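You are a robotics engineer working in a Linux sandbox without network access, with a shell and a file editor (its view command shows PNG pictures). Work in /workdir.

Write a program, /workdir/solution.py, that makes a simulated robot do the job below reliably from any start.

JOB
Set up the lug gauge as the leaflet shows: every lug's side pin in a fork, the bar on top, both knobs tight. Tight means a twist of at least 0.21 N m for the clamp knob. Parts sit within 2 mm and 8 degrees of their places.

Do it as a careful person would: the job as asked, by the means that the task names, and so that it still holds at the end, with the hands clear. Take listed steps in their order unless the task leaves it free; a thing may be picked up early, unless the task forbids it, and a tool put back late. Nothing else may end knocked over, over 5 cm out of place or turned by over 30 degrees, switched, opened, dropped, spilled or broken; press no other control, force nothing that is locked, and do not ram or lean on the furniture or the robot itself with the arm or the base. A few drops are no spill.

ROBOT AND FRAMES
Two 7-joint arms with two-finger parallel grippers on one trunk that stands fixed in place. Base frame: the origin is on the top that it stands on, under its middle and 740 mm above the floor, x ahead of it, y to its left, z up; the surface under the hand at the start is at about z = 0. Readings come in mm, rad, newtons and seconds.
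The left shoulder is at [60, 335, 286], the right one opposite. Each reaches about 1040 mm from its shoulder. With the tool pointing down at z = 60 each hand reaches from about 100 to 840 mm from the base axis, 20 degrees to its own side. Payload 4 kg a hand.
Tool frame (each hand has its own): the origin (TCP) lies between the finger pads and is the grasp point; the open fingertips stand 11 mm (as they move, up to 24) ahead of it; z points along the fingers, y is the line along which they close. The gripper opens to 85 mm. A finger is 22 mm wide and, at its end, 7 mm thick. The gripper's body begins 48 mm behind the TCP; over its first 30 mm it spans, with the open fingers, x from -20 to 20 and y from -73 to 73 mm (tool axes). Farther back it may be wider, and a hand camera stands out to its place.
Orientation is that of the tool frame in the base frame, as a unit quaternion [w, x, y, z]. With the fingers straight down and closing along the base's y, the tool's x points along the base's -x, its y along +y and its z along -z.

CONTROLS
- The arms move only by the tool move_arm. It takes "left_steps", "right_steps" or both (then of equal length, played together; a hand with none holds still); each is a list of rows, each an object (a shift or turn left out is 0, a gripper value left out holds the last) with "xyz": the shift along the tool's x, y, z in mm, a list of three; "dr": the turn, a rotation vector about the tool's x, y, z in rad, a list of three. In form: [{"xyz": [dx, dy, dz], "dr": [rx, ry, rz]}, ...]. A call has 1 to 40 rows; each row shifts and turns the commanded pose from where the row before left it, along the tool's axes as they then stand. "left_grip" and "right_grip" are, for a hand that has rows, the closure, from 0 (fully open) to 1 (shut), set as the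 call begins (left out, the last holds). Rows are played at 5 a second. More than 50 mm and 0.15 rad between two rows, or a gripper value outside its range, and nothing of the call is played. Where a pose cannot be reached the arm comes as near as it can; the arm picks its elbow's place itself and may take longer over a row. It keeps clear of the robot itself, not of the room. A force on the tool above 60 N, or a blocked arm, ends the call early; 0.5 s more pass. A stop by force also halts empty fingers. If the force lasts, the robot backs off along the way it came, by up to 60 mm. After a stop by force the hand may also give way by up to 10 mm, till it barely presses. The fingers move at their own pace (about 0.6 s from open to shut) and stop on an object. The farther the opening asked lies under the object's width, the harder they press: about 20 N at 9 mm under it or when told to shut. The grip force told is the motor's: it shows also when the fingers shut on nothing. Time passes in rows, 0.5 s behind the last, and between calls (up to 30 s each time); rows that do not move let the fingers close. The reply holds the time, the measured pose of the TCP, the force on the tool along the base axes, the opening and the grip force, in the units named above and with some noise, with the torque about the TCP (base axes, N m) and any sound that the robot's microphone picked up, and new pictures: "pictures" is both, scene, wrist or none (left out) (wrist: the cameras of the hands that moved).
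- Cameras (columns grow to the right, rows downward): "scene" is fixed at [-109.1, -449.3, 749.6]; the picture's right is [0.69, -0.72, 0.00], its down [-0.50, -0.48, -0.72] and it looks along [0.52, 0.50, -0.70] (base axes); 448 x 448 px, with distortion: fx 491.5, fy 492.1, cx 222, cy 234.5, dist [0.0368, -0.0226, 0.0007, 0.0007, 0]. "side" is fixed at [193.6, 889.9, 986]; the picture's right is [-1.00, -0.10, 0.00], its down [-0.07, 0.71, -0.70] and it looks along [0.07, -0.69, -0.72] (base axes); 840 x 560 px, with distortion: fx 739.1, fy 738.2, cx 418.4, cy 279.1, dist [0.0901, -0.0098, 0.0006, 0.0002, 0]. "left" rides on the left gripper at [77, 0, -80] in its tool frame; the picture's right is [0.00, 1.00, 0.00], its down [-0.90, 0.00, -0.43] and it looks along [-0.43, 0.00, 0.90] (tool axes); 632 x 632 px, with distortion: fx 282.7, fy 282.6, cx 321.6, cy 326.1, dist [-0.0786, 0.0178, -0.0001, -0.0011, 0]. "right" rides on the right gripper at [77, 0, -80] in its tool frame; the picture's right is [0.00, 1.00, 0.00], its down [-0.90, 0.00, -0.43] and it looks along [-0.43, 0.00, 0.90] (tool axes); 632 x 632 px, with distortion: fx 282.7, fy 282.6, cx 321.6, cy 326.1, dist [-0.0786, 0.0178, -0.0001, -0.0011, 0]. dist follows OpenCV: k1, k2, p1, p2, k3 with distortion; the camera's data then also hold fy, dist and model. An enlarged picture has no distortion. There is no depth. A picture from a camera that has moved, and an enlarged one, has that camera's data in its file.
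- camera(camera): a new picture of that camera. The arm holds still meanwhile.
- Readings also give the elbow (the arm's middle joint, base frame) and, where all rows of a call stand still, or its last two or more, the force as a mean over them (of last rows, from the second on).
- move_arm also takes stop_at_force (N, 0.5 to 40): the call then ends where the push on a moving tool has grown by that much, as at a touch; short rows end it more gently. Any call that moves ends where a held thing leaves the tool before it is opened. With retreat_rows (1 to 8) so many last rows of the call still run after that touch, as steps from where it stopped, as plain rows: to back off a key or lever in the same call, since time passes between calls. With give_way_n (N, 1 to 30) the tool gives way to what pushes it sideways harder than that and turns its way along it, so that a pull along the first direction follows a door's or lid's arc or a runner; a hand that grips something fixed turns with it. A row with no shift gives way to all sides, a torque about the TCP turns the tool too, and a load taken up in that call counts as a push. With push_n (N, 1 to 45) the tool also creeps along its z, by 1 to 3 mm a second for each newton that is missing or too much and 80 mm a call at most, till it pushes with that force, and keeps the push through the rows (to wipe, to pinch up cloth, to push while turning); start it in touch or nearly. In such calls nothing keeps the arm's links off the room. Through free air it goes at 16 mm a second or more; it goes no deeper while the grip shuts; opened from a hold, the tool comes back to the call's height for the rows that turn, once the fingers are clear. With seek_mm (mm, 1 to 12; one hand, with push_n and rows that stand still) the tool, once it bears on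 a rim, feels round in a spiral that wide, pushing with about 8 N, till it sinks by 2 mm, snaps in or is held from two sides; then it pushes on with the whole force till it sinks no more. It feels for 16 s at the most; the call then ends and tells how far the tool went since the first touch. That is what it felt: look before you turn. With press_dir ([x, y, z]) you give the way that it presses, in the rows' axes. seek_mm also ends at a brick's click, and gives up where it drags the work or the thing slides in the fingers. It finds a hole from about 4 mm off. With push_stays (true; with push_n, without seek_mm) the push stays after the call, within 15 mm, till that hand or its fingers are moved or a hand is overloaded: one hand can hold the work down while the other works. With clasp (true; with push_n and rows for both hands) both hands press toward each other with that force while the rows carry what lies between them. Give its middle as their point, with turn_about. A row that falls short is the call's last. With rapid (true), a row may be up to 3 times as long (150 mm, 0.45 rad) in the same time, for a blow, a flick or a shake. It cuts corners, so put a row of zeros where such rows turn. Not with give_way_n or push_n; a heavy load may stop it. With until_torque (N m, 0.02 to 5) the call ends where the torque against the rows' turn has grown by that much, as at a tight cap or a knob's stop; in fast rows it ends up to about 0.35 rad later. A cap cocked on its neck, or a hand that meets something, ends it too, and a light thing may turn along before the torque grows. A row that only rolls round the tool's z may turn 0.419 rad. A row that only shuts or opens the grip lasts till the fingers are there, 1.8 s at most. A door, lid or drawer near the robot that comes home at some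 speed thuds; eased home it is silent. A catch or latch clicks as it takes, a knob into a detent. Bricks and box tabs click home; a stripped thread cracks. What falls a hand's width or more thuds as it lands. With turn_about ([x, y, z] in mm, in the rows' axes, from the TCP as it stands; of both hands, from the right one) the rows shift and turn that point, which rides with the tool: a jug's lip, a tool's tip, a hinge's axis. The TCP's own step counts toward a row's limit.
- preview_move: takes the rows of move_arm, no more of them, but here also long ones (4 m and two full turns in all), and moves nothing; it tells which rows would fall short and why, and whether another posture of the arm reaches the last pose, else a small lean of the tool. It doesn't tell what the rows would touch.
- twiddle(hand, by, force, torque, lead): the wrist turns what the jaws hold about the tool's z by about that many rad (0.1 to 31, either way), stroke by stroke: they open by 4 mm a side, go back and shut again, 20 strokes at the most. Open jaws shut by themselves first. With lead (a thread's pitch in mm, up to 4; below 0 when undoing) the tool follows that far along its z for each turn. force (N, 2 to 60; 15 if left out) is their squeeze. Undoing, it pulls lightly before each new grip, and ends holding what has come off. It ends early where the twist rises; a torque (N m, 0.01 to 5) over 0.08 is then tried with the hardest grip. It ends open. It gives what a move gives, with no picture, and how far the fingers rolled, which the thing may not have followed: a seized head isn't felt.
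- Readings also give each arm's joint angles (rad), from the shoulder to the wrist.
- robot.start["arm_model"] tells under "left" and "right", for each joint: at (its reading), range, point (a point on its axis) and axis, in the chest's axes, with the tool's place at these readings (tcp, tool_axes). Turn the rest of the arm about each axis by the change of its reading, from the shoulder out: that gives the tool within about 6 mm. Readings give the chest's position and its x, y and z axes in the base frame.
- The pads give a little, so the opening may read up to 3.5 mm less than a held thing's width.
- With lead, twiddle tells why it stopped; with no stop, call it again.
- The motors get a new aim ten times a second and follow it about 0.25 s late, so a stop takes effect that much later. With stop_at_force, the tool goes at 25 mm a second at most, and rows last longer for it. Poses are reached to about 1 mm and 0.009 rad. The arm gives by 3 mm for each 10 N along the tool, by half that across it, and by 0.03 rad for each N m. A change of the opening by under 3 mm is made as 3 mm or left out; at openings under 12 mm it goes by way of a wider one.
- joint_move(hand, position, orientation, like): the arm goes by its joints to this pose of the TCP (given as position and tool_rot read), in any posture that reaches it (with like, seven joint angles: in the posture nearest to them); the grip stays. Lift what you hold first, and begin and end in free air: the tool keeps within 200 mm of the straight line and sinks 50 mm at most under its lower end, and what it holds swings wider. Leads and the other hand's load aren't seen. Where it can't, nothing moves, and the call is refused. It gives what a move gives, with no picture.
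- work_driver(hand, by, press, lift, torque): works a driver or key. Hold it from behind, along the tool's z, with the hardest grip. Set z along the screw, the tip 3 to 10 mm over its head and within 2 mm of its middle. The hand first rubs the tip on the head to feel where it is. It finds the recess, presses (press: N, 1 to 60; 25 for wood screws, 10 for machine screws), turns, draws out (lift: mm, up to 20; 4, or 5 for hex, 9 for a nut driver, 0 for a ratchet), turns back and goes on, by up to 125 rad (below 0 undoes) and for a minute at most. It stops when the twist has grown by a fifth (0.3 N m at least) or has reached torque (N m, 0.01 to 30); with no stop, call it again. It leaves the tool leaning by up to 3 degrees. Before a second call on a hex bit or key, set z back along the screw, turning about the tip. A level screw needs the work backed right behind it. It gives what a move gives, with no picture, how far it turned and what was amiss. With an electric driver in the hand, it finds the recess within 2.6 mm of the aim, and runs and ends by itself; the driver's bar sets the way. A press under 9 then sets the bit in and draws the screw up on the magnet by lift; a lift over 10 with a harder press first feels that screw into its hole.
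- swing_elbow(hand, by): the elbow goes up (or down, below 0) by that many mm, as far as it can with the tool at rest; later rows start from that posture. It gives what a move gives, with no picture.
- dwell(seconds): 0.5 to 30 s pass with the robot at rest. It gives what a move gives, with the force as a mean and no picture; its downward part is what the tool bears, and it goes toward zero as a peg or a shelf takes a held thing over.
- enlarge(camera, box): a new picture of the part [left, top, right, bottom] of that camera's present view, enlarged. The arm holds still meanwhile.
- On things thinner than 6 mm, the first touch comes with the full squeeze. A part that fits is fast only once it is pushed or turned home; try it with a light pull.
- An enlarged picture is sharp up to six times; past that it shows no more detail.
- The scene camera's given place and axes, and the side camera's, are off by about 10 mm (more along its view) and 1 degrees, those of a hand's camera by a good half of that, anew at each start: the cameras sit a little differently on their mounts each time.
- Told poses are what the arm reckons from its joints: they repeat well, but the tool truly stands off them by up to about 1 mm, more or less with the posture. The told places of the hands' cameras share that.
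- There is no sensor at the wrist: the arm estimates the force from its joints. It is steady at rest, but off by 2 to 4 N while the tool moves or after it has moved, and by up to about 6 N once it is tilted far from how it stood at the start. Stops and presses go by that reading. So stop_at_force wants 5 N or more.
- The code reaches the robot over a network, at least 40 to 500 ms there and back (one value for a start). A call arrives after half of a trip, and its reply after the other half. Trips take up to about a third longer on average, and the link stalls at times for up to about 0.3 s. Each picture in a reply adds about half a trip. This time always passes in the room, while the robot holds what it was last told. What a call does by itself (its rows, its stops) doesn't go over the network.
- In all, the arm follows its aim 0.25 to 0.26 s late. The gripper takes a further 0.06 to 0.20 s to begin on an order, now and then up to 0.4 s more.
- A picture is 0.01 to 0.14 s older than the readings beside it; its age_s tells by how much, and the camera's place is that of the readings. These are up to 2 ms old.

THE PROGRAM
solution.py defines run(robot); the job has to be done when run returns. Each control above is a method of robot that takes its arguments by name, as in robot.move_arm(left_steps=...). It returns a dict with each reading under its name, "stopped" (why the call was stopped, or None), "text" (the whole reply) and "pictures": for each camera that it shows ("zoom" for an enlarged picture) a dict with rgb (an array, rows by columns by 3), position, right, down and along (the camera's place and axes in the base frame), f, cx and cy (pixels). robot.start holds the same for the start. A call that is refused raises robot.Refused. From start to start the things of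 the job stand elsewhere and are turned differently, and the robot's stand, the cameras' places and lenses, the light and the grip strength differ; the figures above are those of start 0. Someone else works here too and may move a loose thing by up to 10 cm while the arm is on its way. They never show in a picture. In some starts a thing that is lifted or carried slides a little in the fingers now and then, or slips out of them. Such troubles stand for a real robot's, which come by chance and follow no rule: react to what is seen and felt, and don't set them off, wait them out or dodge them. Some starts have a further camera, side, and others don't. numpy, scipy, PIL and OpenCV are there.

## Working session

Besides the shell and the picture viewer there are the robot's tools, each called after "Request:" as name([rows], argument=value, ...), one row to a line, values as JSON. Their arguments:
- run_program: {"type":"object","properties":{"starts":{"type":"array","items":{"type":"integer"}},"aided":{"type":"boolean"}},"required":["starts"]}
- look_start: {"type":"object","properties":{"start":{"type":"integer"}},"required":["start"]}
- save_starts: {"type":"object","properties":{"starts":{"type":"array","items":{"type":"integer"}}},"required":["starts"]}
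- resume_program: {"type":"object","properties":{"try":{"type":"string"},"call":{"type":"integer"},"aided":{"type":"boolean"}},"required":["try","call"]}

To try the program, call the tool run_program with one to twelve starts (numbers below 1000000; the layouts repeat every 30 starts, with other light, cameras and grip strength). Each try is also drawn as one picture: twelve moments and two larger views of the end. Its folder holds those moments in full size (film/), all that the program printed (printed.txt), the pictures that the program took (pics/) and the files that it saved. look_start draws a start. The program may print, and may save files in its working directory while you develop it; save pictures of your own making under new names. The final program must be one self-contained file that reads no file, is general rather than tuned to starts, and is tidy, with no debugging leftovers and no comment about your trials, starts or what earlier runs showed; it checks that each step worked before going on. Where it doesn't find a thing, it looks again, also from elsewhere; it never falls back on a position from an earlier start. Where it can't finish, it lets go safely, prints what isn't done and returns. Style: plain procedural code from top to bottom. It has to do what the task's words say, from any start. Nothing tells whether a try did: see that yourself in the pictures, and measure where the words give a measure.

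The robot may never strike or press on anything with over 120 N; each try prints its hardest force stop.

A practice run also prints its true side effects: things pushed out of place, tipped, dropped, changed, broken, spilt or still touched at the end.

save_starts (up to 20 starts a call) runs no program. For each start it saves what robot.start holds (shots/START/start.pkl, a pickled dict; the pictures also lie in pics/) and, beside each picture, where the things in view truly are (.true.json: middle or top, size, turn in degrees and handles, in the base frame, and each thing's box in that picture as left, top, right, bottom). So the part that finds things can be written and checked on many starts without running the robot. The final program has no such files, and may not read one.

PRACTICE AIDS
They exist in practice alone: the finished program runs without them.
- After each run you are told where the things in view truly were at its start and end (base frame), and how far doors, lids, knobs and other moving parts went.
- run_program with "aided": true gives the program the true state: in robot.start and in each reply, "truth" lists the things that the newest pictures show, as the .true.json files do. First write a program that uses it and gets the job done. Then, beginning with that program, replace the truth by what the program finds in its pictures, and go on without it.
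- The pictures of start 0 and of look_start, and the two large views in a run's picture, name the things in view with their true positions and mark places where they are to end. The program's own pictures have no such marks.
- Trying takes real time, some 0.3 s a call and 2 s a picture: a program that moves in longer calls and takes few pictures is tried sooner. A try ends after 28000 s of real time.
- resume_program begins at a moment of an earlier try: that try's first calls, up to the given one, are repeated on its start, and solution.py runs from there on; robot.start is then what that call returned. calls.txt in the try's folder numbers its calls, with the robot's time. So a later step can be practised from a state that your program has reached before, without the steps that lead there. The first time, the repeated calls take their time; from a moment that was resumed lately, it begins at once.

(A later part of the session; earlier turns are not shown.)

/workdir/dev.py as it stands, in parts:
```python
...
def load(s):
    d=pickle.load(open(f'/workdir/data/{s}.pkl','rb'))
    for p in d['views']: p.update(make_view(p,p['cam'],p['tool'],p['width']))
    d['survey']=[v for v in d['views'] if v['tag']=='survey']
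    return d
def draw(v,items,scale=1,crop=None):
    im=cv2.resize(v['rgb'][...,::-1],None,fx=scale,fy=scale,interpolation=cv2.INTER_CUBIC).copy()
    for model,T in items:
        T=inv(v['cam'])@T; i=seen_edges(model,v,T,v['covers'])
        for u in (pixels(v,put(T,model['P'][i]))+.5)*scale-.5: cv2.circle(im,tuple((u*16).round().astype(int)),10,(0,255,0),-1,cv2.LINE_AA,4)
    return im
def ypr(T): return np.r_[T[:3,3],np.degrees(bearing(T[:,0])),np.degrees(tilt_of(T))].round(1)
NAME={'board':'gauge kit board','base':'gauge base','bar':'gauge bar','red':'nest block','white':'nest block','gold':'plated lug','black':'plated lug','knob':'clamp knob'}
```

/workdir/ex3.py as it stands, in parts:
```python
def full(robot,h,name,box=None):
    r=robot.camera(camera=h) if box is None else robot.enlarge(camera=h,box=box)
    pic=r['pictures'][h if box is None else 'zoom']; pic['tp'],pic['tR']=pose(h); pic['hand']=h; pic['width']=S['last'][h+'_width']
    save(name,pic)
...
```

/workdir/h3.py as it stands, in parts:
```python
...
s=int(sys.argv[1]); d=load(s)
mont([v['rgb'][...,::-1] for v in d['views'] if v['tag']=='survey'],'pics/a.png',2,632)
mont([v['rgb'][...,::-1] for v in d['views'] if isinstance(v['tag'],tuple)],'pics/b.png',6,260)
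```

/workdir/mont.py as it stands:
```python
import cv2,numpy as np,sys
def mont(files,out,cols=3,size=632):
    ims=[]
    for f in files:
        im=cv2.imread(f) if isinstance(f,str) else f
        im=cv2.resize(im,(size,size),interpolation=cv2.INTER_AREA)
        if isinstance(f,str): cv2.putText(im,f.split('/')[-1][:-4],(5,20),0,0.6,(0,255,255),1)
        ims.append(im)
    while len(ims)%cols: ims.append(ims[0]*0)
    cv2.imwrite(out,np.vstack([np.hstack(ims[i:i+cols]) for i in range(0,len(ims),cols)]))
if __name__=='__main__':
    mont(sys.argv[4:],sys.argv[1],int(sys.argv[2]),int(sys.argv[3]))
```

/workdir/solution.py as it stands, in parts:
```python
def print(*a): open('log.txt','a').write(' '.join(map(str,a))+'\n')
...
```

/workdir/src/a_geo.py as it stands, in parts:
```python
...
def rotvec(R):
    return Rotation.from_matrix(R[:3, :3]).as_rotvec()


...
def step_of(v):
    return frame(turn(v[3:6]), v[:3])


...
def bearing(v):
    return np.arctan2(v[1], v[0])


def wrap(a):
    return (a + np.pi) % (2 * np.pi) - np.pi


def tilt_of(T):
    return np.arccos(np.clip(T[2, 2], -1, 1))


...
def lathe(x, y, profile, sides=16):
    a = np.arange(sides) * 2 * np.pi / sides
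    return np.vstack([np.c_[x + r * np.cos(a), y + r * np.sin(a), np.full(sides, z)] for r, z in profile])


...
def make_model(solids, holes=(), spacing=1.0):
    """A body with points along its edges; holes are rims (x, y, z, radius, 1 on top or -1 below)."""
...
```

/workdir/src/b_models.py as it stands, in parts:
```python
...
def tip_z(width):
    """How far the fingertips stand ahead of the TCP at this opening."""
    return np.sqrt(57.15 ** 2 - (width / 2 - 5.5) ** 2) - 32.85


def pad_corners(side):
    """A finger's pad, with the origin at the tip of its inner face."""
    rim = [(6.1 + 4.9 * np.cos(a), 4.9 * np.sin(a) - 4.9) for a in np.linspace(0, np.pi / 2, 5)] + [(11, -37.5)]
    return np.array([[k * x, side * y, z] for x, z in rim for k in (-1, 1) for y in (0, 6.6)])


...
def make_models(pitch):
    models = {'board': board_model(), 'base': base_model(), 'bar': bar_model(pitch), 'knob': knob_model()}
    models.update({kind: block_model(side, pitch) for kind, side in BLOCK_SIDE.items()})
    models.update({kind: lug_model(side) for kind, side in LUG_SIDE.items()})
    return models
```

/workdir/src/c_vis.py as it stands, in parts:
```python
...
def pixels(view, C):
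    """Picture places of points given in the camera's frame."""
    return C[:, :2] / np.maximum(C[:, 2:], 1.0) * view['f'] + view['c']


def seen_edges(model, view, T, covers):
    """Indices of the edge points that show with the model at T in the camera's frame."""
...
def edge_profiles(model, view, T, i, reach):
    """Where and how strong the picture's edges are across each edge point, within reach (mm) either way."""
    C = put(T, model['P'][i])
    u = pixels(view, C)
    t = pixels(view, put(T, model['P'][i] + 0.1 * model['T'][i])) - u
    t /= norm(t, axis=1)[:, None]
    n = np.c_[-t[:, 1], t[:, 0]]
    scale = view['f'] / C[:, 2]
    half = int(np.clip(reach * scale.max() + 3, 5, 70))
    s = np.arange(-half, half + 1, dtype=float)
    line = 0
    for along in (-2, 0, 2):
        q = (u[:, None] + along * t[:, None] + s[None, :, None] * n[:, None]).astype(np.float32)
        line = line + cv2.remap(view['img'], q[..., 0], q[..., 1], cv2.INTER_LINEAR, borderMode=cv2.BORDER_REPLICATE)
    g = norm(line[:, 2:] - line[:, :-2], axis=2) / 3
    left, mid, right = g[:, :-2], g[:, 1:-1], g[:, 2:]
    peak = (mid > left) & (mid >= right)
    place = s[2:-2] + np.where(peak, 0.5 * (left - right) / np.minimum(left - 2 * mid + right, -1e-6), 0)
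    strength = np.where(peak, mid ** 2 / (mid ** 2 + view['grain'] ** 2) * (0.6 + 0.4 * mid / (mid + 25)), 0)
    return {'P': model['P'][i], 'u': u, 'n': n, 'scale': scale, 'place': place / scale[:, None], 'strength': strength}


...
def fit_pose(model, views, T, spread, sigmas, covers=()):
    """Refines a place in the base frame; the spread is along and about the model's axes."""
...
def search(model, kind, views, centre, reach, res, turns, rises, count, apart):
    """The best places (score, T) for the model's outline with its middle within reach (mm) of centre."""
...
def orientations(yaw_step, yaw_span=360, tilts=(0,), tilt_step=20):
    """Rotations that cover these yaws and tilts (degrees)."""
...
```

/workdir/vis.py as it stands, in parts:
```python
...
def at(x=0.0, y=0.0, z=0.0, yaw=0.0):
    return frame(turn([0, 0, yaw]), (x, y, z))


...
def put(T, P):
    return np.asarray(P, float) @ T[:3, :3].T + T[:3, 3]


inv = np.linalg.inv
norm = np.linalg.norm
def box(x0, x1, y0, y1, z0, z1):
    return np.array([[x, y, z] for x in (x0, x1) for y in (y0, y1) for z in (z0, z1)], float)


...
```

```bash
cd /workdir && cat > src/d_find.py <<'E'


# ---------------------------------------------------------------- finding things

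def locate(model, kind, views, centre, reach=12, tilts=(0,), finest=0.15, covers=()):
    """The place of a thing whose middle is near centre, and the share of its edges that show there."""
    small = model['radius'] < 30
    res = 1.0 if small else 2.0
    if kind == 'knob':
        turns = orientations(15, 30, tilts, 12)
    elif small:
        turns = orientations(15, 360, tilts, 18)
    else:
        turns = orientations(5, 180, tilts, 10)
    guesses = [T for _, T in search(model, kind, views, centre, reach, res, turns, np.arange(-12, 13, 2 * res),
                                    3 + len(tilts), (3 * res, 0.3 if small else 0.1))]
    if kind in BLOCK_SIDE:
        guesses += [T @ at(yaw=np.pi) for T in guesses]
    spread = [3, 3, 3, 0.3, 0.3, 0.3] if len(tilts) > 1 else [3, 3, 3, 0.06, 0.06, 0.3]
    T, _ = max((fit_pose(model, views, T, spread, [res, 0.6 * res, 0.4], covers) for T in guesses), key=lambda f: f[1])
    return fit_pose(model, views, T, spread, [max(finest, s) for s in (0.4, 0.25, 0.15, 0.15)], covers)
E
cat > t2.py <<'E'
from dev import *
M=make_models(33.5)
def kind_of(name,V,c):
    v=V[0]; u=pixels(v,put(inv(v['cam']),[c]))[0].astype(int); p=v['rgb'][max(0,u[1]-90):u[1]+90,max(0,u[0]-90):u[0]+90].reshape(-1,3).astype(float)+5
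    if name=='clamp knob': return 'knob'
    if name=='nest block': return 'red' if (p[:,0]/p[:,1]>1.8).mean()>.2 else 'white'
    if name=='plated lug': return 'gold' if (p[:,1]/p[:,2]>1.8).mean()>.1 else 'black'
def one(s):
    d=load(s); txt=f'{s:2d}'; out=[]; rng=np.random.default_rng(s); t0=time.time()
    for t in d['truth']:
        V=[v for v in d['views'] if v['tag']==(t['name'],t['centre'])]
        if not V: continue
        kind=kind_of(t['name'],V,t['centre'])
        if not kind: continue
        c=np.array(t['centre'])+rng.uniform(-4,4,3)
        T,q=locate(M[kind],kind,V,c,tilts=(0,15) if kind in BLOCK_SIDE else (0,18,36))
        e=put(T,M[kind]['mid'])-t['centre']; dy=np.degrees(wrap(bearing(T[:,0])-np.radians(t['yaw'])))
        if kind=='knob': dy=(dy+15)%30-15
        bad=norm(e)>2.2 or abs(dy)>3 or abs(np.degrees(tilt_of(T))-t['tilt'])>3
        txt+=f" {kind[:2]}{q:.2f}"+(f"[{e.round(1)} {dy:.0f} {np.degrees(tilt_of(T)):.0f}/{t['tilt']}]" if bad else '')
        out.append((kind,T,q,t))
    pickle.dump(out,open(f'data/pose{s}.pkl','wb'))
    return txt+f' {time.time()-t0:.0f}s'
for t in Pool(2).imap(one,range(30)): print(t,flush=True)
E
python t2.py
```

```text
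 0 go0.50 go0.57 go0.43 re0.40 bl0.53 bl0.60 bl0.52 wh0.34 kn0.44 kn0.61 10s
 1 go0.56 go0.60 go0.60 re0.42 bl0.54 bl0.51[[-1.5 -1.3 -1.4] 1 1/0] bl0.63 wh0.53 kn0.46 kn0.62 10s
 2 go0.50 go0.49 go0.53 re0.44 bl0.57 bl0.47[[-0.7  0.1  0. ] 1 3/0] bl0.56 wh0.38 kn0.61 kn0.48 10s
 3 go0.58 go0.64 go0.64 re0.49 bl0.52 bl0.54 bl0.62 wh0.47 kn0.31[[-2.4  1.2 -5.5] -4 5/0] kn0.62 10s
 4 go0.67 go0.56 go0.63 re0.54 bl0.71 bl0.64 bl0.59 wh0.50 kn0.52 kn0.63 10s
 5 go0.57 go0.52 go0.49 re0.48 bl0.57 bl0.61 bl0.66 wh0.56 kn0.40 kn0.68 10s
 6 go0.53 go0.49 go0.45 re0.53 bl0.52 bl0.48 bl0.51 wh0.32 kn0.48 kn0.50 10s
 7 go0.63 go0.56 go0.49 re0.42 bl0.56 bl0.50 bl0.63 wh0.43 kn0.58 kn0.56 10s
 8 go0.65 go0.52 go0.52 re0.42 bl0.56 bl0.54 bl0.66 wh0.43 kn0.61 kn0.46 10s
 9 go0.57 go0.55 go0.50 re0.45 bl0.64 bl0.60 bl0.54 wh0.42 kn0.61 kn0.52 10s
10 go0.51 go0.69 go0.53 re0.33 bl0.59 bl0.72 bl0.61 wh0.51 kn0.46 kn0.47 10s
11 go0.66 go0.55 go0.54 re0.52 bl0.51 bl0.64 bl0.61 wh0.45 kn0.59 kn0.59 10s
12 go0.57 go0.67 go0.57 re0.49 bl0.51 bl0.52[[-1.5 -1.5  0.7] 1 1/0] bl0.49 wh0.49 kn0.61 kn0.49[[-2.3  0.2 -0.6] 10 44/44] 10s
13 go0.63 go0.64 go0.64 re0.48 bl0.57 bl0.55 bl0.63 wh0.48 kn0.64 kn0.50 10s
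14 go0.60 go0.54 go0.57 re0.50 bl0.62 bl0.49 bl0.50 wh0.57 kn0.64 kn0.67 10s
15 go0.60 go0.49 go0.48 re0.52 bl0.51 bl0.48 bl0.52 wh0.39 kn0.40 kn0.49 10s
16 go0.63 go0.54 go0.58 re0.52 bl0.64[[-2.3 -1.4 -0.3] 1 1/0] bl0.59 bl0.60 wh0.54[[-0.7 -2.  -0.9] 0 0/0] kn0.49[[-0.2 -2.5 -1.7] -0 2/0] kn0.58 10s
17 go0.66 go0.66 go0.57 re0.48 bl0.63 bl0.64 bl0.55 wh0.53 kn0.62 kn0.57 10s
18 go0.63 go0.70 go0.60 re0.42 bl0.68 bl0.72 bl0.64 wh0.53 kn0.61 kn0.68 9s
19 go0.63 go0.66 go0.51 re0.47 bl0.53 bl0.52 bl0.45 wh0.40 kn0.60 kn0.53 10s
20 go0.53 go0.70 go0.67 re0.53 bl0.65 bl0.61 bl0.61 wh0.50 kn0.50 kn0.70 10s
21 go0.59 go0.63 go0.60 re0.47 bl0.26[[-4.3 -0.9 -3.4] 1 41/90] bl0.54 bl0.54 wh0.48 kn0.61 kn0.60 10s
22 go0.46 go0.46 go0.50 re0.45 bl0.58 bl0.57 bl0.58 wh0.52 kn0.68 kn0.70 10s
23 go0.51 go0.57 go0.48 re0.52 bl0.66 bl0.62 bl0.54 wh0.55 kn0.46 kn0.61 10s
24 go0.61 go0.60 go0.52 re0.45 bl0.58 bl0.57 bl0.64 wh0.48 kn0.56 kn0.66 10s
25 go0.49 go0.58 go0.57 re0.50 bl0.46 bl0.58 bl0.66 wh0.48 kn0.52 kn0.56 10s
26 go0.64 go0.65 go0.54 re0.50 bl0.53 bl0.54 bl0.58 wh0.46 kn0.62 kn0.58 10s
27 go0.47 go0.47 go0.50 re0.47 bl0.58 bl0.60 bl0.54 wh0.28 kn0.46 kn0.60 10s
28 go0.63 go0.65 go0.56 re0.51 bl0.67 bl0.55 bl0.62 wh0.54 kn0.46 kn0.67 10s
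29 go0.69 go0.64 go0.50 re0.46 bl0.52 bl0.53 bl0.54 wh0.48 kn0.63 kn0.60 10s
```

```bash
cd /workdir && ls src data | head -80 | tr '\n' ' '
```

```text
data: 0.pkl 1.pkl 10.pkl 11.pkl 12.pkl 13.pkl 14.pkl 15.pkl 16.pkl 17.pkl 18.pkl 19.pkl 2.pkl 20.pkl 21.pkl 22.pkl 23.pkl 24.pkl 25.pkl 26.pkl 27.pkl 28.pkl 29.pkl 3.pkl 4.pkl 5.pkl 6.pkl 7.pkl 8.pkl 9.pkl pose0.pkl pose1.pkl pose10.pkl pose11.pkl pose12.pkl pose13.pkl pose14.pkl pose15.pkl pose16.pkl pose17.pkl pose18.pkl pose19.pkl pose2.pkl pose20.pkl pose21.pkl pose22.pkl pose23.pkl pose24.pkl pose25.pkl pose26.pkl pose27.pkl pose28.pkl pose29.pkl pose3.pkl pose4.pkl pose5.pkl pose6.pkl pose7.pkl pose8.pkl pose9.pkl  src: a_geo.py b_models.py c_vis.py d_find.py 
```

```bash
cd /workdir && cat > bund.py <<'E'
from dev import *
from scipy.spatial import cKDTree
D0=dict(Bx=330,By=140,px=204,py0=13,pp=60,ph=24,pz=4,rx=75,rw=3,ry=112,rl=15,
 bx=145,by=36,bz=15,dy=-20,d1=21,d2=89,d3=-29,d4=-81,dr=3,dh=9.5,dtr=1.6,dc=3.7,sx=128,sy=9,sr=4,sh=49,str=3.1,sc=2,
 kx=52,ky=24.5,kz=12,hy=-17.5,hw=34,hr=26,hrad=3.36,n0=-38,pitch=33.5,py=-6,pr=2,pH=5.2,ptr=1.0,pc=1.7,
 r0=.5,r1=16.7,ri=5.85,ro=7.9,rh=2,rh2=3.2,f0=11.1,f1=14.9,fy=11.5,fi=2.7,fo=5.2,fh=6.5,fh2=7.6,
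 Lx=140,Ly=9,Lh=4.2,Ls=2.3,Lsx=128,L0=17,Lp=33.5,
 c0=5,c1=5,cy=5.5,cz=11.2,tz=2.4,tx=17.55,tr=5.5,thr=2.23,tpr=1.8,tph=15.9,spz=6.63,spr=1.95,spl=15.2,colr=2.6,coll=8,
 nr=15,nz0=5,nh=4.33,hub=8,gx=11,gt=6.6,gi=0,gz=0)
def board(D):
    h=D['ph']
    return make_model([box(-D['Bx'],D['Bx'],-D['By'],D['By'],-10,0)]+[box(k*D['px']-h,k*D['px']+h,D['py0']+j*D['pp']-h,D['py0']+j*D['pp']+h,0,D['pz']) for k in(-1,1) for j in(-1,0,1)]+[box(k*D['rx']-D['rw'],k*D['rx']+D['rw'],D['ry']-D['rl'],D['ry']+D['rl'],0,8) for k in (-1,1)],spacing=5.03)
def base(D):
    s=[box(-D['bx'],D['bx'],-D['by'],D['by'],-D['bz'],0)]
    s+=[lathe(D[k],D['dy'],[(D['dr'],0),(D['dr'],D['dh']-D['dc']),(D['dtr'],D['dh'])],12) for k in ('d1','d2','d3','d4')]
    s+=[lathe(k*D['sx'],D['sy'],[(D['sr'],0),(D['sr'],D['sh']-D['sc']),(D['str'],D['sh'])]) for k in (-1,1)]
    return make_model(s,spacing=2.03)
def block(D,m):
    z=D['kz']; s=[box(-D['kx'],D['kx'],-D['ky'],D['ky'],0,z)]
    for i in range(3):
        x=m*(D['n0']+i*D['pitch'])
        s.append(lathe(x,D['py'],[(D['pr'],z),(D['pr'],z+D['pH']-D['pc']),(D['ptr'],z+D['pH'])],12))
        for k in (-1,1):
            s.append(np.array([[x+k*a,y,z+b] for y in (D['r0'],D['r1']) for a,b in ((D['ri'],0),(D['ro'],0),(D['ri'],D['rh']),(D['ro'],D['rh']),((D['ri']+D['ro'])/2,D['rh2']))]))
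            s.append(np.array([[x+m*a,D['fy']+k*y,z+b] for a in (D['f0'],D['f1']) for y,b in ((D['fi'],0),(D['fo'],0),(D['fi'],D['fh']),(D['fo'],D['fh2']))]))
    w=D['hw'] if m>0 else D['hr']
    return make_model(s,[(k*w,D['hy'],z,D['hrad'],1) for k in (-1,1)],1.53)
def bar(D):
    return make_model([box(-D['Lx'],D['Lx'],-D['Ly'],D['Ly'],9.99,10)],[(k*D['Lsx'],0,10,D['Lh'],1) for k in (-1,1)]+[(k*(D['L0']+i*D['Lp']),0,10,D['Ls'],1) for k in (-1,1) for i in range(3)],2.03)
def lug(D,m):
    t=lathe(D['tx'],0,[(D['tr'],0),(D['tr'],D['tz'])])
    side=lambda prof: lathe(0,D['spz'],prof,12)[:,[0,2,1]]*[1,m,1]
    s=[box(-D['c0'],D['c1'],-D['cy'],D['cy'],0,D['cz']),np.vstack([box(0,1,-D['tr'],D['tr'],0,D['tz']),t]),
       lathe(0,0,[(D['tpr'],10),(D['tpr'],D['tph']-.5),(D['tpr']-.5,D['tph'])],12),side([(D['spr'],4),(D['spr'],D['spl']-.5),(D['spr']-.5,D['spl'])]),side([(D['colr'],4),(D['colr'],D['coll'])])]
    return make_model(s,[(D['tx'],0,D['tz'],D['thr'],1),(D['tx'],0,0,D['thr'],-1)],0.7)
def knob(D):
    return make_model([lathe(0,0,[(D['nr'],D['nz0']),(D['nr'],15)],12),lathe(0,0,[(D['hub'],0),(D['hub'],D['nz0'])],12)],[(0,0,15,D['nh'],1)],0.8)
BUILD=dict(board=board,base=base,white=lambda D:block(D,1),red=lambda D:block(D,-1),bar=bar,gold=lambda D:lug(D,-1),black=lambda D:lug(D,1),knob=knob)
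PADS={s:make_model([pad_corners(s)],spacing=.5) for s in (-1,1)}
def bundle(obs,poses,D,free,sig,fingers=(),flat=(),viewsig=0.15):
    """obs (view,key); poses key->(kind,T); cameras (per hand) and views get corrections in place"""
    pk=list(poses); views=list({id(v):v for v,_ in obs}.values()); vid={id(v):i for i,v in enumerate(views)}
    oc=6*len(pk); ov=oc+12; od=ov+6*len(views); n=od+len(free)
    cams={'left':np.eye(4),'right':np.eye(4)}; dv=[np.eye(4) for v in views]
    for sigma in sig:
        names={poses[k][0] for k in pk}; M={m:BUILD[m](D) for m in names}; dP={}
        for m in names:
            dP[m]={}
            for f in free:
                if f not in BUILD[m].__code__.co_consts+(block.__code__.co_consts if m in BLOCK_SIDE else ())+(lug.__code__.co_consts if m in LUG_SIDE else ()) and m not in('board','base','bar','red','white'): continue
                if f not in USES[m]: continue
                M2=BUILD[m]({**D,f:D[f]+0.01}); key=lambda M:np.c_[M['P'],3*(M['N1']+M['N2'])]
                d,j=cKDTree(key(M2)).query(key(M[m])); dd=(M2['P'][j]-M[m]['P'])/0.01; dd-=M[m]['T']*(dd*M[m]['T']).sum(1)[:,None]; dd[norm(dd,axis=1)>4]=0; dP[m][f]=dd
        sets=[]
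        items=[(v,k,M[poses[k][0]],poses[k][1]) for v,k in obs]+[(v,None,PADS[s],v['tool']@at(0,s*v['width']/2,tip_z(v['width']))) for v in fingers for s in (-1,1)]
        for v,k,m,W in items:
            T=inv(v['cam']@cams[v['hand']]@(dv[vid[id(v)]] if k else np.eye(4)))@W; i=seen_edges(m,v,T,v['covers'] if k else [])
            if len(i)<8: continue
            pr=edge_profiles(m,v,T,i,3*sigma+.5); J=np.zeros((len(i),n))
            sh=lambda T,P=pr['P']: ((pixels(v,put(T,P))-pr['u'])*pr['n']).sum(1)/pr['scale']
            for a in range(6):
                e=np.zeros(6); e[a]=1e-3 if a<3 else 1e-5
                jc=sh(inv(step_of(e))@T)/e[a]; J[:,oc+6*(v['hand']=='right')+a]=jc
                if k: J[:,6*pk.index(k)+a]=sh(T@step_of(e))/e[a]; J[:,ov+6*vid[id(v)]+a]=jc
            if k:
                for f,dd in dP[poses[k][0]].items(): J[:,od+free.index(f)]=sh(T,pr['P']+0.01*dd[i])/0.01
            sets.append((pr,J,sigma if k else min(sigma,.25)))
        lam=np.r_[np.concatenate([[.01]*3+([1e12,1e12,10] if k in flat else [10]*3) for k in pk]),np.tile([.01]*3+[100]*3,2),np.tile([1/viewsig**2]*3+[(400/viewsig)**2]*3,len(views)),np.full(len(free),1.)]
        x=np.zeros(n); x0=np.zeros(n)
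        for j in range(len(views)): x0[ov+6*j:ov+6*j+6]=np.r_[dv[j][:3,3],rotvec(dv[j])]
        for _ in range(4):
            H=np.diag(lam); g=-lam*(x+x0)
            for pr,J,sg in sets:
                blur=np.maximum(sg,.7/pr['scale']); off=pr['place']-(J@x)[:,None]; w=pr['strength']*np.exp(-.5*(off/blur[:,None])**2); wt=1/(8*blur**2*(w.sum(1)+.25))
                c=np.flatnonzero(np.abs(J).any(0)); Jc=J[:,c]
                H[np.ix_(c,c)]+=Jc.T@((wt*w.sum(1))[:,None]*Jc); g[c]+=Jc.T@(wt*(w*off).sum(1))
            x+=1.3*np.linalg.solve(H,g)
        for j,k in enumerate(pk): poses[k]=(poses[k][0],poses[k][1]@step_of(x[6*j:6*j+6]))
        for j,h in enumerate(cams): cams[h]=cams[h]@step_of(x[oc+6*j:oc+6*j+6])
        for j in range(len(views)): dv[j]=dv[j]@step_of(x[ov+6*j:ov+6*j+6])
        for a,f in enumerate(free): D[f]+=x[od+a]
    return cams,dv
class Spy(dict):
    def __getitem__(s,k): s.used.add(k); return dict.__getitem__(s,k)
USES={}
for m in BUILD: sp=Spy(D0); sp.used=set(); BUILD[m](sp); USES[m]=sp.used
E
cat > t3.py <<'E'
from bund import *
M=make_models(33.5)
free='Bx By px py0 pp ph rx rw ry rl bx by dy d1 d2 d3 d4 dh sx sy sh Lx Ly Lsx L0 Lp Lh Ls'.split()
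def one(s):
    d=load(s); S=d['survey']; poses={}
    for kind,res,step,z in (('board',5,3,9),('base',4,3,42),('bar',3,2,23)):
        t=[t for t in d['truth'] if t['name']==NAME[kind]][0]
        T=at(*t['centre'][:2],{'board':10,'base':25,'bar':18}[kind],np.radians(t['yaw']))
        poses[kind]=(kind,fit_pose(M[kind],S,T,[5,5,5,.001,.001,.1],[2,1.2,.7])[0])
    near=[v for v in d['views'] if v['tag'][0] in('gauge bar','gauge base')]
    obs=[(v,k) for v in S+near for k in poses]; D=dict(D0)
    cams,dv=bundle(obs,poses,D,[],[1,.7],[v for v in d['views'] if v['tag']=='fin']+near[:1],flat=('board','base'))
    for v in d['views']: v['cam']=v['cam']@cams[v['hand']]
    c2,dv=bundle(obs,poses,D,free,[1,.7,.4,.3],[v for v in d['views'] if v['tag']=='fin']+near[:1],flat=('board','base'))
    return [D[f] for f in free],[poses[k][1][2,3] for k in poses],[np.r_[c[:3,3],np.degrees(rotvec(c))] for c in [cams[h]@c2[h] for h in cams]]
R=Pool(2).map(one,range(0,30,2))
A=np.array([r[0] for r in R])
for f,c in zip(free,A.T): print(f,np.median(c).round(2),c.std().round(2),c.round(1) if c.std()>.25 else '')
print(np.array([r[1] for r in R]).T)
print(np.array([np.ravel(r[2]) for r in R]))
E
time python t3.py
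```

```text
Bx 329.19 0.28 [329.5 329.5 328.9 328.8 329.5 329.6 328.8 329.4 328.9 329.1 329.1 329.1 329.2 329.6 329.2]
By 139.3 0.63 [139.3 139.3 139.1 139.1 139.4 139.3 139.  139.3 141.8 139.2 139.1 139.4 139.3 139.4 139.3]
px 200.14 0.15 
py0 12.77 0.66 [12.8 12.9 12.8 12.7 12.7 12.9 12.7 12.6 15.4 12.5 13.  12.8 12.6 12.9 12.8]
pp 62.03 0.05 
ph 24.02 0.06 
rx 75.11 0.06 
rw 3.04 0.06 
ry 111.9 0.63 [111.9 112.1 111.6 111.7 111.9 112.  111.6 111.8 114.3 111.8 112.  111.9 111.7 112.  111.9]
rl 15.02 0.05 
bx 144.33 0.15 
by 35.47 0.07 
dy -20.04 0.1 
d1 20.91 0.04 
d2 88.93 0.09 
d3 -29.02 0.07 
d4 -80.89 0.12 
dh 8.9 0.2 
sx 127.94 0.08 
sy 8.84 0.08 
sh 48.28 0.16 
Lx 140.14 0.09 
Ly 9.13 0.06 
Lsx 128.03 0.08 
L0 17.0 0.01 
Lp 33.0 0.02 
Lh 4.16 0.09 
Ls 2.5 0.1 
[[ 9.58  9.75 10.61 10.06  9.56 10.06  9.68  9.58  9.58 10.15 10.01  9.76  9.25  9.45  9.68]
 [26.2  26.4  27.12 26.52 26.16 26.33 26.02 26.52 25.96 26.62 25.94 26.08 25.94 26.4  26.12]
 [18.18 18.25 18.96 18.6  18.08 18.3  18.04 18.39 17.99 18.82 18.17 18.23 18.02 18.26 18.12]]
[[ 0.54 -0.32  0.16 -0.14 -0.2   0.18  0.07 -0.24  0.28 -0.03  0.04  0.15]
 [ 0.08 -0.6  -0.02 -0.23 -0.02  0.13  0.21 -0.19  0.34 -0.1  -0.11  0.13]
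 [ 0.23 -0.31  0.03 -0.14 -0.09  0.09  0.21 -0.1  -0.54 -0.11 -0.1  -0.01]
 [ 0.27 -0.62  0.28 -0.34 -0.08  0.24  0.29 -0.62  0.45 -0.42 -0.08  0.22]
 [-0.03 -0.42  0.47 -0.28 -0.02  0.06  0.23 -0.55  0.81 -0.32 -0.08  0.15]
 [ 0.47 -0.59 -0.21 -0.21 -0.18  0.13  0.21 -0.13 -0.23 -0.03 -0.1   0.17]
 [ 0.04 -0.23  0.48 -0.19  0.09  0.11  0.41  1.1   0.46  0.53 -0.18  0.19]
 [ 0.04  0.03 -0.07  0.12  0.04  0.04  0.05  0.51  0.5   0.22  0.05  0.16]
 [ 0.4  -1.18  0.46 -0.17 -0.17 -0.01  0.79  0.2   0.26  0.1  -0.44 -0.04]
 [-0.04 -0.47  0.09 -0.26 -0.1   0.05  0.21 -0.29  0.74 -0.12 -0.11  0.01]
 [-0.13 -0.21 -0.25 -0.05  0.05  0.06 -0.22  0.21 -0.34  0.08  0.14 -0.03]
 [ 0.12 -0.11  0.04 -0.07 -0.03  0.14  0.03 -0.9   0.36 -0.45 -0.01  0.11]
 [ 0.09 -0.24  0.52 -0.27 -0.    0.03  0.24 -0.66  0.56 -0.33 -0.1   0.05]
 [ 0.25 -1.45  0.22 -0.64 -0.1   0.09  0.37  0.24 -0.38 -0.   -0.16  0.12]
 [ 0.18 -0.71  0.11 -0.34 -0.13  0.01  0.08 -1.13  0.57 -0.55 -0.07  0.1 ]]
real	0m30.454s
user	0m55.971s
sys	0m0.686s
```

```bash
cd /workdir && cat > t4.py <<'E'
from bund import *
D0.update(Bx=329.3,By=139.3,px=200,py0=12.8,pp=62,bx=144.4,by=35.5,bz=16,dh=8.8,sh=48.1,Lp=33,Ls=2.5,Lh=4.16,sy=8.9,pitch=33)
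free='kx ky hy hw hr hrad n0 pitch py pr pH ptr pc r0 r1 ri ro rh rh2 f0 f1 fy fi fo fh fh2 c0 c1 cy cz tz tx tr thr tpr tph spz spr spl colr coll nr nz0 nh'.split()
def one(s):
    d=load(s); S=d['survey']; poses={}; M={k:BUILD[k](D0) for k in('board','base','bar')}
    for kind in M:
        t=[t for t in d['truth'] if t['name']==NAME[kind]][0]
        T=at(*t['centre'][:2],{'board':10,'base':26,'bar':18}[kind],np.radians(t['yaw']))
        poses[kind]=(kind,fit_pose(M[kind],S,T,[5,5,5,.001,.001,.1],[2,1.2,.7])[0])
    near=[v for v in d['views'] if v['tag'][0] in('gauge bar','gauge base')]
    obs=[(v,k) for v in S+near for k in poses]; D=dict(D0)
    fin=[v for v in d['views'] if v['tag']=='fin']+near[:1]
    cams,dv=bundle(obs,poses,D,[],[1,.7,.4,.3],fin,flat=('board','base'))
    for v in d['views']: v['cam']=v['cam']@cams[v['hand']]
    fixed=dict(poses); poses={}; obs=[]
    for j,(kind,T,q,t) in enumerate(pickle.load(open(f'data/pose{s}.pkl','rb'))):
        if q<.33: continue
        V=[v for v in d['views'] if v['tag']==(t['name'],t['centre'])]
        poses[j]=(kind,fit_pose(BUILD[kind](D),V,T,[3,3,3,.1,.1,.1],[1,.6,.4])[0]); obs+=[(v,j) for v in V]
    c2,dv=bundle(obs,poses,D,free,[.4,.3,.2,.15,.15],fin,viewsig=.1)
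    pickle.dump({'cams':cams,'poses':poses,'fixed':fixed},open(f'data/b{s}.pkl','wb'))
    return [D[f] for f in free],[np.r_[c[:3,3],np.degrees(rotvec(c))] for c in c2.values()]
R=Pool(2).map(one,range(0,30))
A=np.array([r[0] for r in R])
print(' | '.join(f'{f} {np.median(c):.2f} {c.std():.2f}' for f,c in zip(free,A.T)))
print(A[:,free.index('pitch')]); print(A[:,free.index('n0')])
B=np.array([np.ravel(r[1]) for r in R]); print(B.mean(0),B.std(0))
E
time python t4.py
```

```text
kx 51.96 0.08 | ky 24.48 0.04 | hy -17.47 0.03 | hw 33.99 0.05 | hr 25.99 0.04 | hrad 3.32 0.04 | n0 -37.99 0.06 | pitch 32.99 0.05 | py -5.98 0.03 | pr 1.97 0.01 | pH 5.57 0.06 | ptr 1.00 0.02 | pc 1.88 0.27 | r0 0.55 0.17 | r1 16.49 0.13 | ri 6.87 0.49 | ro 6.87 0.33 | rh 3.03 0.77 | rh2 3.09 0.43 | f0 11.11 0.06 | f1 14.88 0.04 | fy 11.52 0.04 | fi 2.72 0.03 | fo 5.08 0.03 | fh 7.53 0.16 | fh2 7.47 0.18 | c0 4.96 0.02 | c1 4.98 0.04 | cy 5.50 0.01 | cz 11.16 0.05 | tz 2.36 0.18 | tx 17.53 0.04 | tr 5.48 0.08 | thr 2.32 0.03 | tpr 1.80 0.01 | tph 15.88 0.05 | spz 6.63 0.00 | spr 1.93 0.02 | spl 15.15 0.02 | colr 2.54 0.02 | coll 8.03 0.02 | nr 14.90 0.03 | nz0 5.02 0.13 | nh 4.36 0.02
[32.88 33.07 32.88 33.   32.97 32.99 33.11 33.03 33.08 32.95 32.98 32.98 32.97 33.06 33.04 32.97 32.99 32.99 33.04 32.97 33.01 32.95 33.02 32.99 33.07 32.96 32.98 32.9  33.   33.02]
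[-37.88 -38.08 -37.93 -37.99 -37.92 -38.01 -38.09 -38.   -38.05 -37.99 -38.01 -38.01 -37.92 -38.08 -38.01 -37.98 -37.99 -37.95 -38.04 -37.94 -38.07 -37.86 -38.   -37.91 -38.09 -37.96 -37.98 -37.95
 -37.99 -38.05]
[ 0.02  0.01 -0.02  0.01 -0.01 -0.01  0.08  0.21  0.1   0.12 -0.04  0.03] [0.15 0.21 0.11 0.09 0.05 0.05 0.12 0.53 0.31 0.29 0.06 0.06]
real	2m37.666s
user	5m1.756s
sys	0m1.027s
```

```bash
cd /workdir && ls runs/005_start0/*.pkl | xargs -n1 basename | tr '\n' ' '; cat > t5.py <<'E'
from dev import *
ims=[]
for s,kind in ((14,'white'),(5,'white'),(4,'red')):
    d=load(s); P=[p for p in pickle.load(open(f'data/pose{s}.pkl','rb')) if p[0]==kind][0]
    for v in [v for v in d['views'] if v['tag']==(P[3]['name'],P[3]['centre'])]:
        u=pixels(v,put(inv(v['cam'])@P[1],[[0,8,14]]))[0].astype(int)
        ims.append(v['rgb'][u[1]-85:u[1]+85,u[0]-85:u[0]+85,::-1])
mont([cv2.resize(i,(510,510),interpolation=cv2.INTER_CUBIC) for i in ims],'pics/a.png',3,510)
E
python t5.py
```

```text
black0.pkl black1.pkl black2.pkl black3.pkl black4.pkl black5.pkl black6.pkl gold0.pkl gold1.pkl gold2.pkl gold3.pkl gold4.pkl gold5.pkl knob0.pkl knob1.pkl knob2.pkl knob3.pkl knob4.pkl red0.pkl red1.pkl red2.pkl red3.pkl red4.pkl stud0.pkl stud1.pkl stud2.pkl stud3.pkl stud4.pkl stud5.pkl white0.pkl white1.pkl white2.pkl white3.pkl white4.pkl white5.pkl white6.pkl 
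```

View /workdir/pics/a.png

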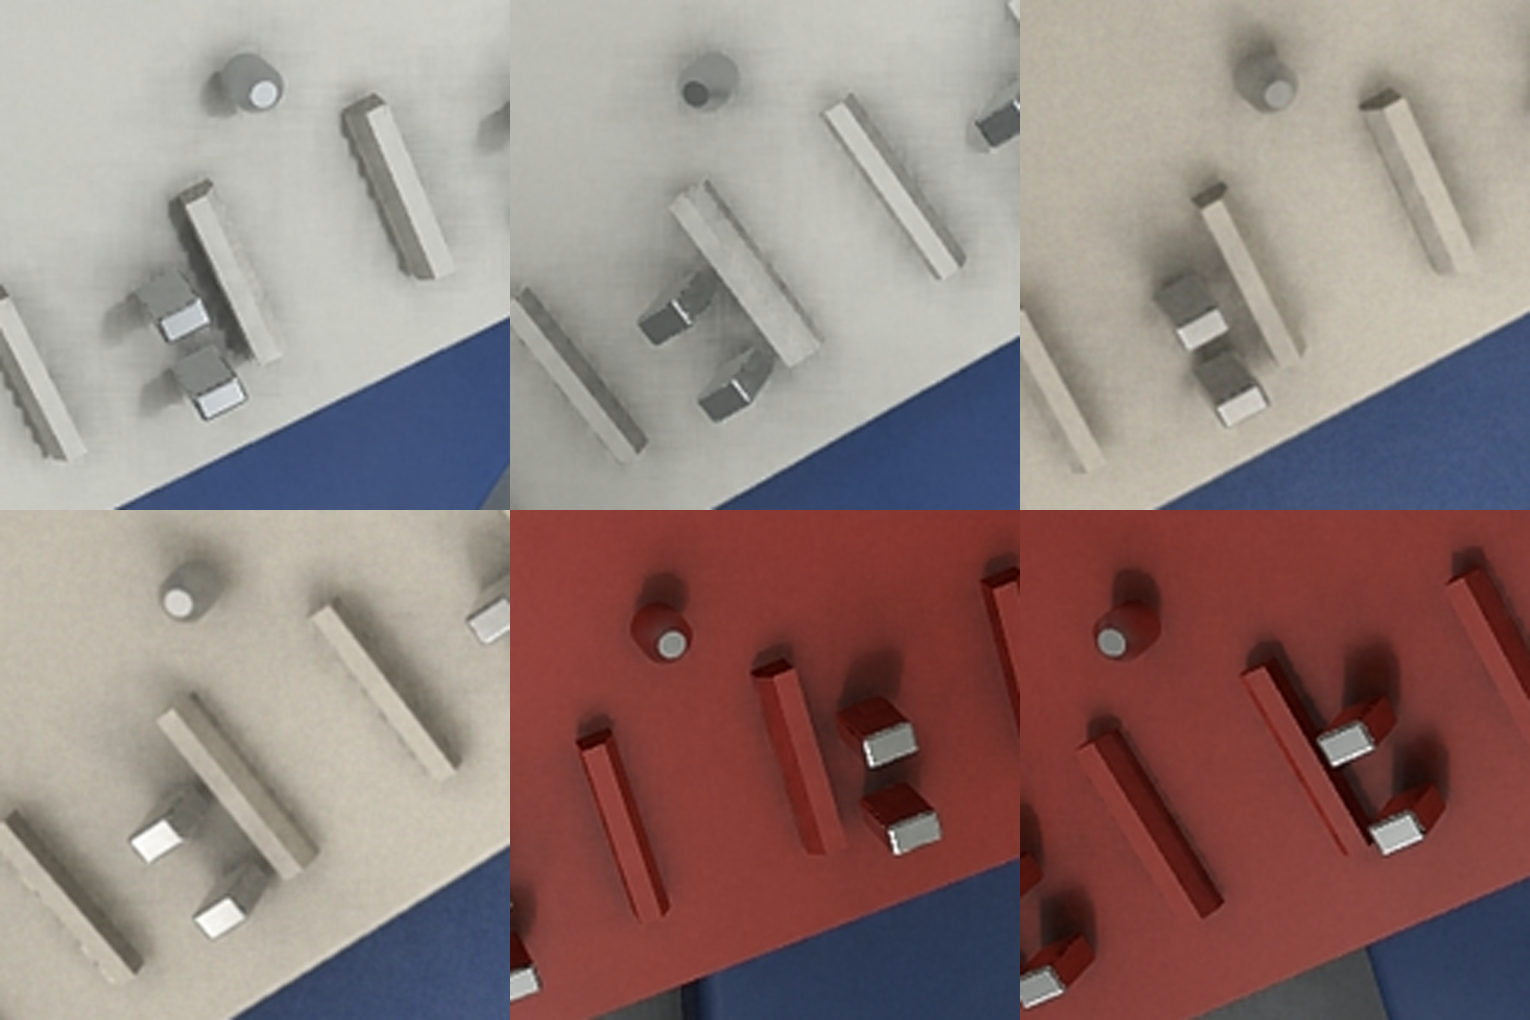

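```bash
cd /workdir && python - <<'E'
s=open('bund.py').read()
s=s.replace("(D['ri'],D['rh']),(D['ro'],D['rh']),((D['ri']+D['ro'])/2,D['rh2'])","(D['ri'],D['rh']),(D['ro'],D['rh2']),(D['rt'],D['rh2'])").replace("(D['fo'],D['fh2'])","(D['fo'],D['fh'])").replace("rh2=3.2","rh2=3.1,rt=6.8")
open('bund.py','w').write(s)
E
cat > t6.py <<'E'
from bund import *
D0.update(pitch=33,pH=5.57,pc=1.9,fh=7.5,fo=5.08)
free='r0 r1 ri ro rh rh2 rt'.split()
def one(a):
    s,rh,rt=a
    d=load(s); b=pickle.load(open(f'data/b{s}.pkl','rb')); D=dict(D0,rh=rh,rt=rt)
    for v in d['views']: v['cam']=v['cam']@b['cams'][v['hand']]
    poses={}; obs=[]
    for j,(kind,T,q,t) in enumerate(pickle.load(open(f'data/pose{s}.pkl','rb'))):
        if kind in BLOCK_SIDE:
            V=[v for v in d['views'] if v['tag']==(t['name'],t['centre'])]
            poses[j]=(kind,fit_pose(BUILD[kind](D),V,T,[3,3,3,.1,.1,.1],[1,.6,.4])[0]); obs+=[(v,j) for v in V]
    bundle(obs,poses,D,free,[.4,.3,.2,.15,.15],[v for v in d['views'] if v['tag']=='fin'],viewsig=.1)
    q=np.mean([fit_pose(BUILD[poses[j][0]](D),[v],poses[j][1],[3,3,3,.1,.1,.1],[.2,.15])[1] for v,j in obs])
    return [D[f] for f in free]+[q]
for rh,rt in ((2,6.8),(1,6.4),(2.8,6.0)):
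    A=np.array(Pool(2).map(one,[(s,rh,rt) for s in (4,5,14,17,20,23)])); print(free,np.median(A,0),A.std(0))
E
python t6.py
```

```text
['r0', 'r1', 'ri', 'ro', 'rh', 'rh2', 'rt'] [ 0.47 16.55  5.8   8.65  1.78  3.13  6.87  0.72] [0.03 0.03 0.02 0.01 0.54 0.07 0.01 0.02]
['r0', 'r1', 'ri', 'ro', 'rh', 'rh2', 'rt'] [ 0.47 16.58  5.79  8.65  1.71  3.13  6.87  0.72] [0.04 0.03 0.26 0.01 1.13 0.07 0.01 0.02]
['r0', 'r1', 'ri', 'ro', 'rh', 'rh2', 'rt'] [ 0.48 16.49  5.89  8.66  1.7   2.88  5.88  0.67] [0.12 0.07 0.06 0.28 0.14 0.69 0.15 0.02]
```

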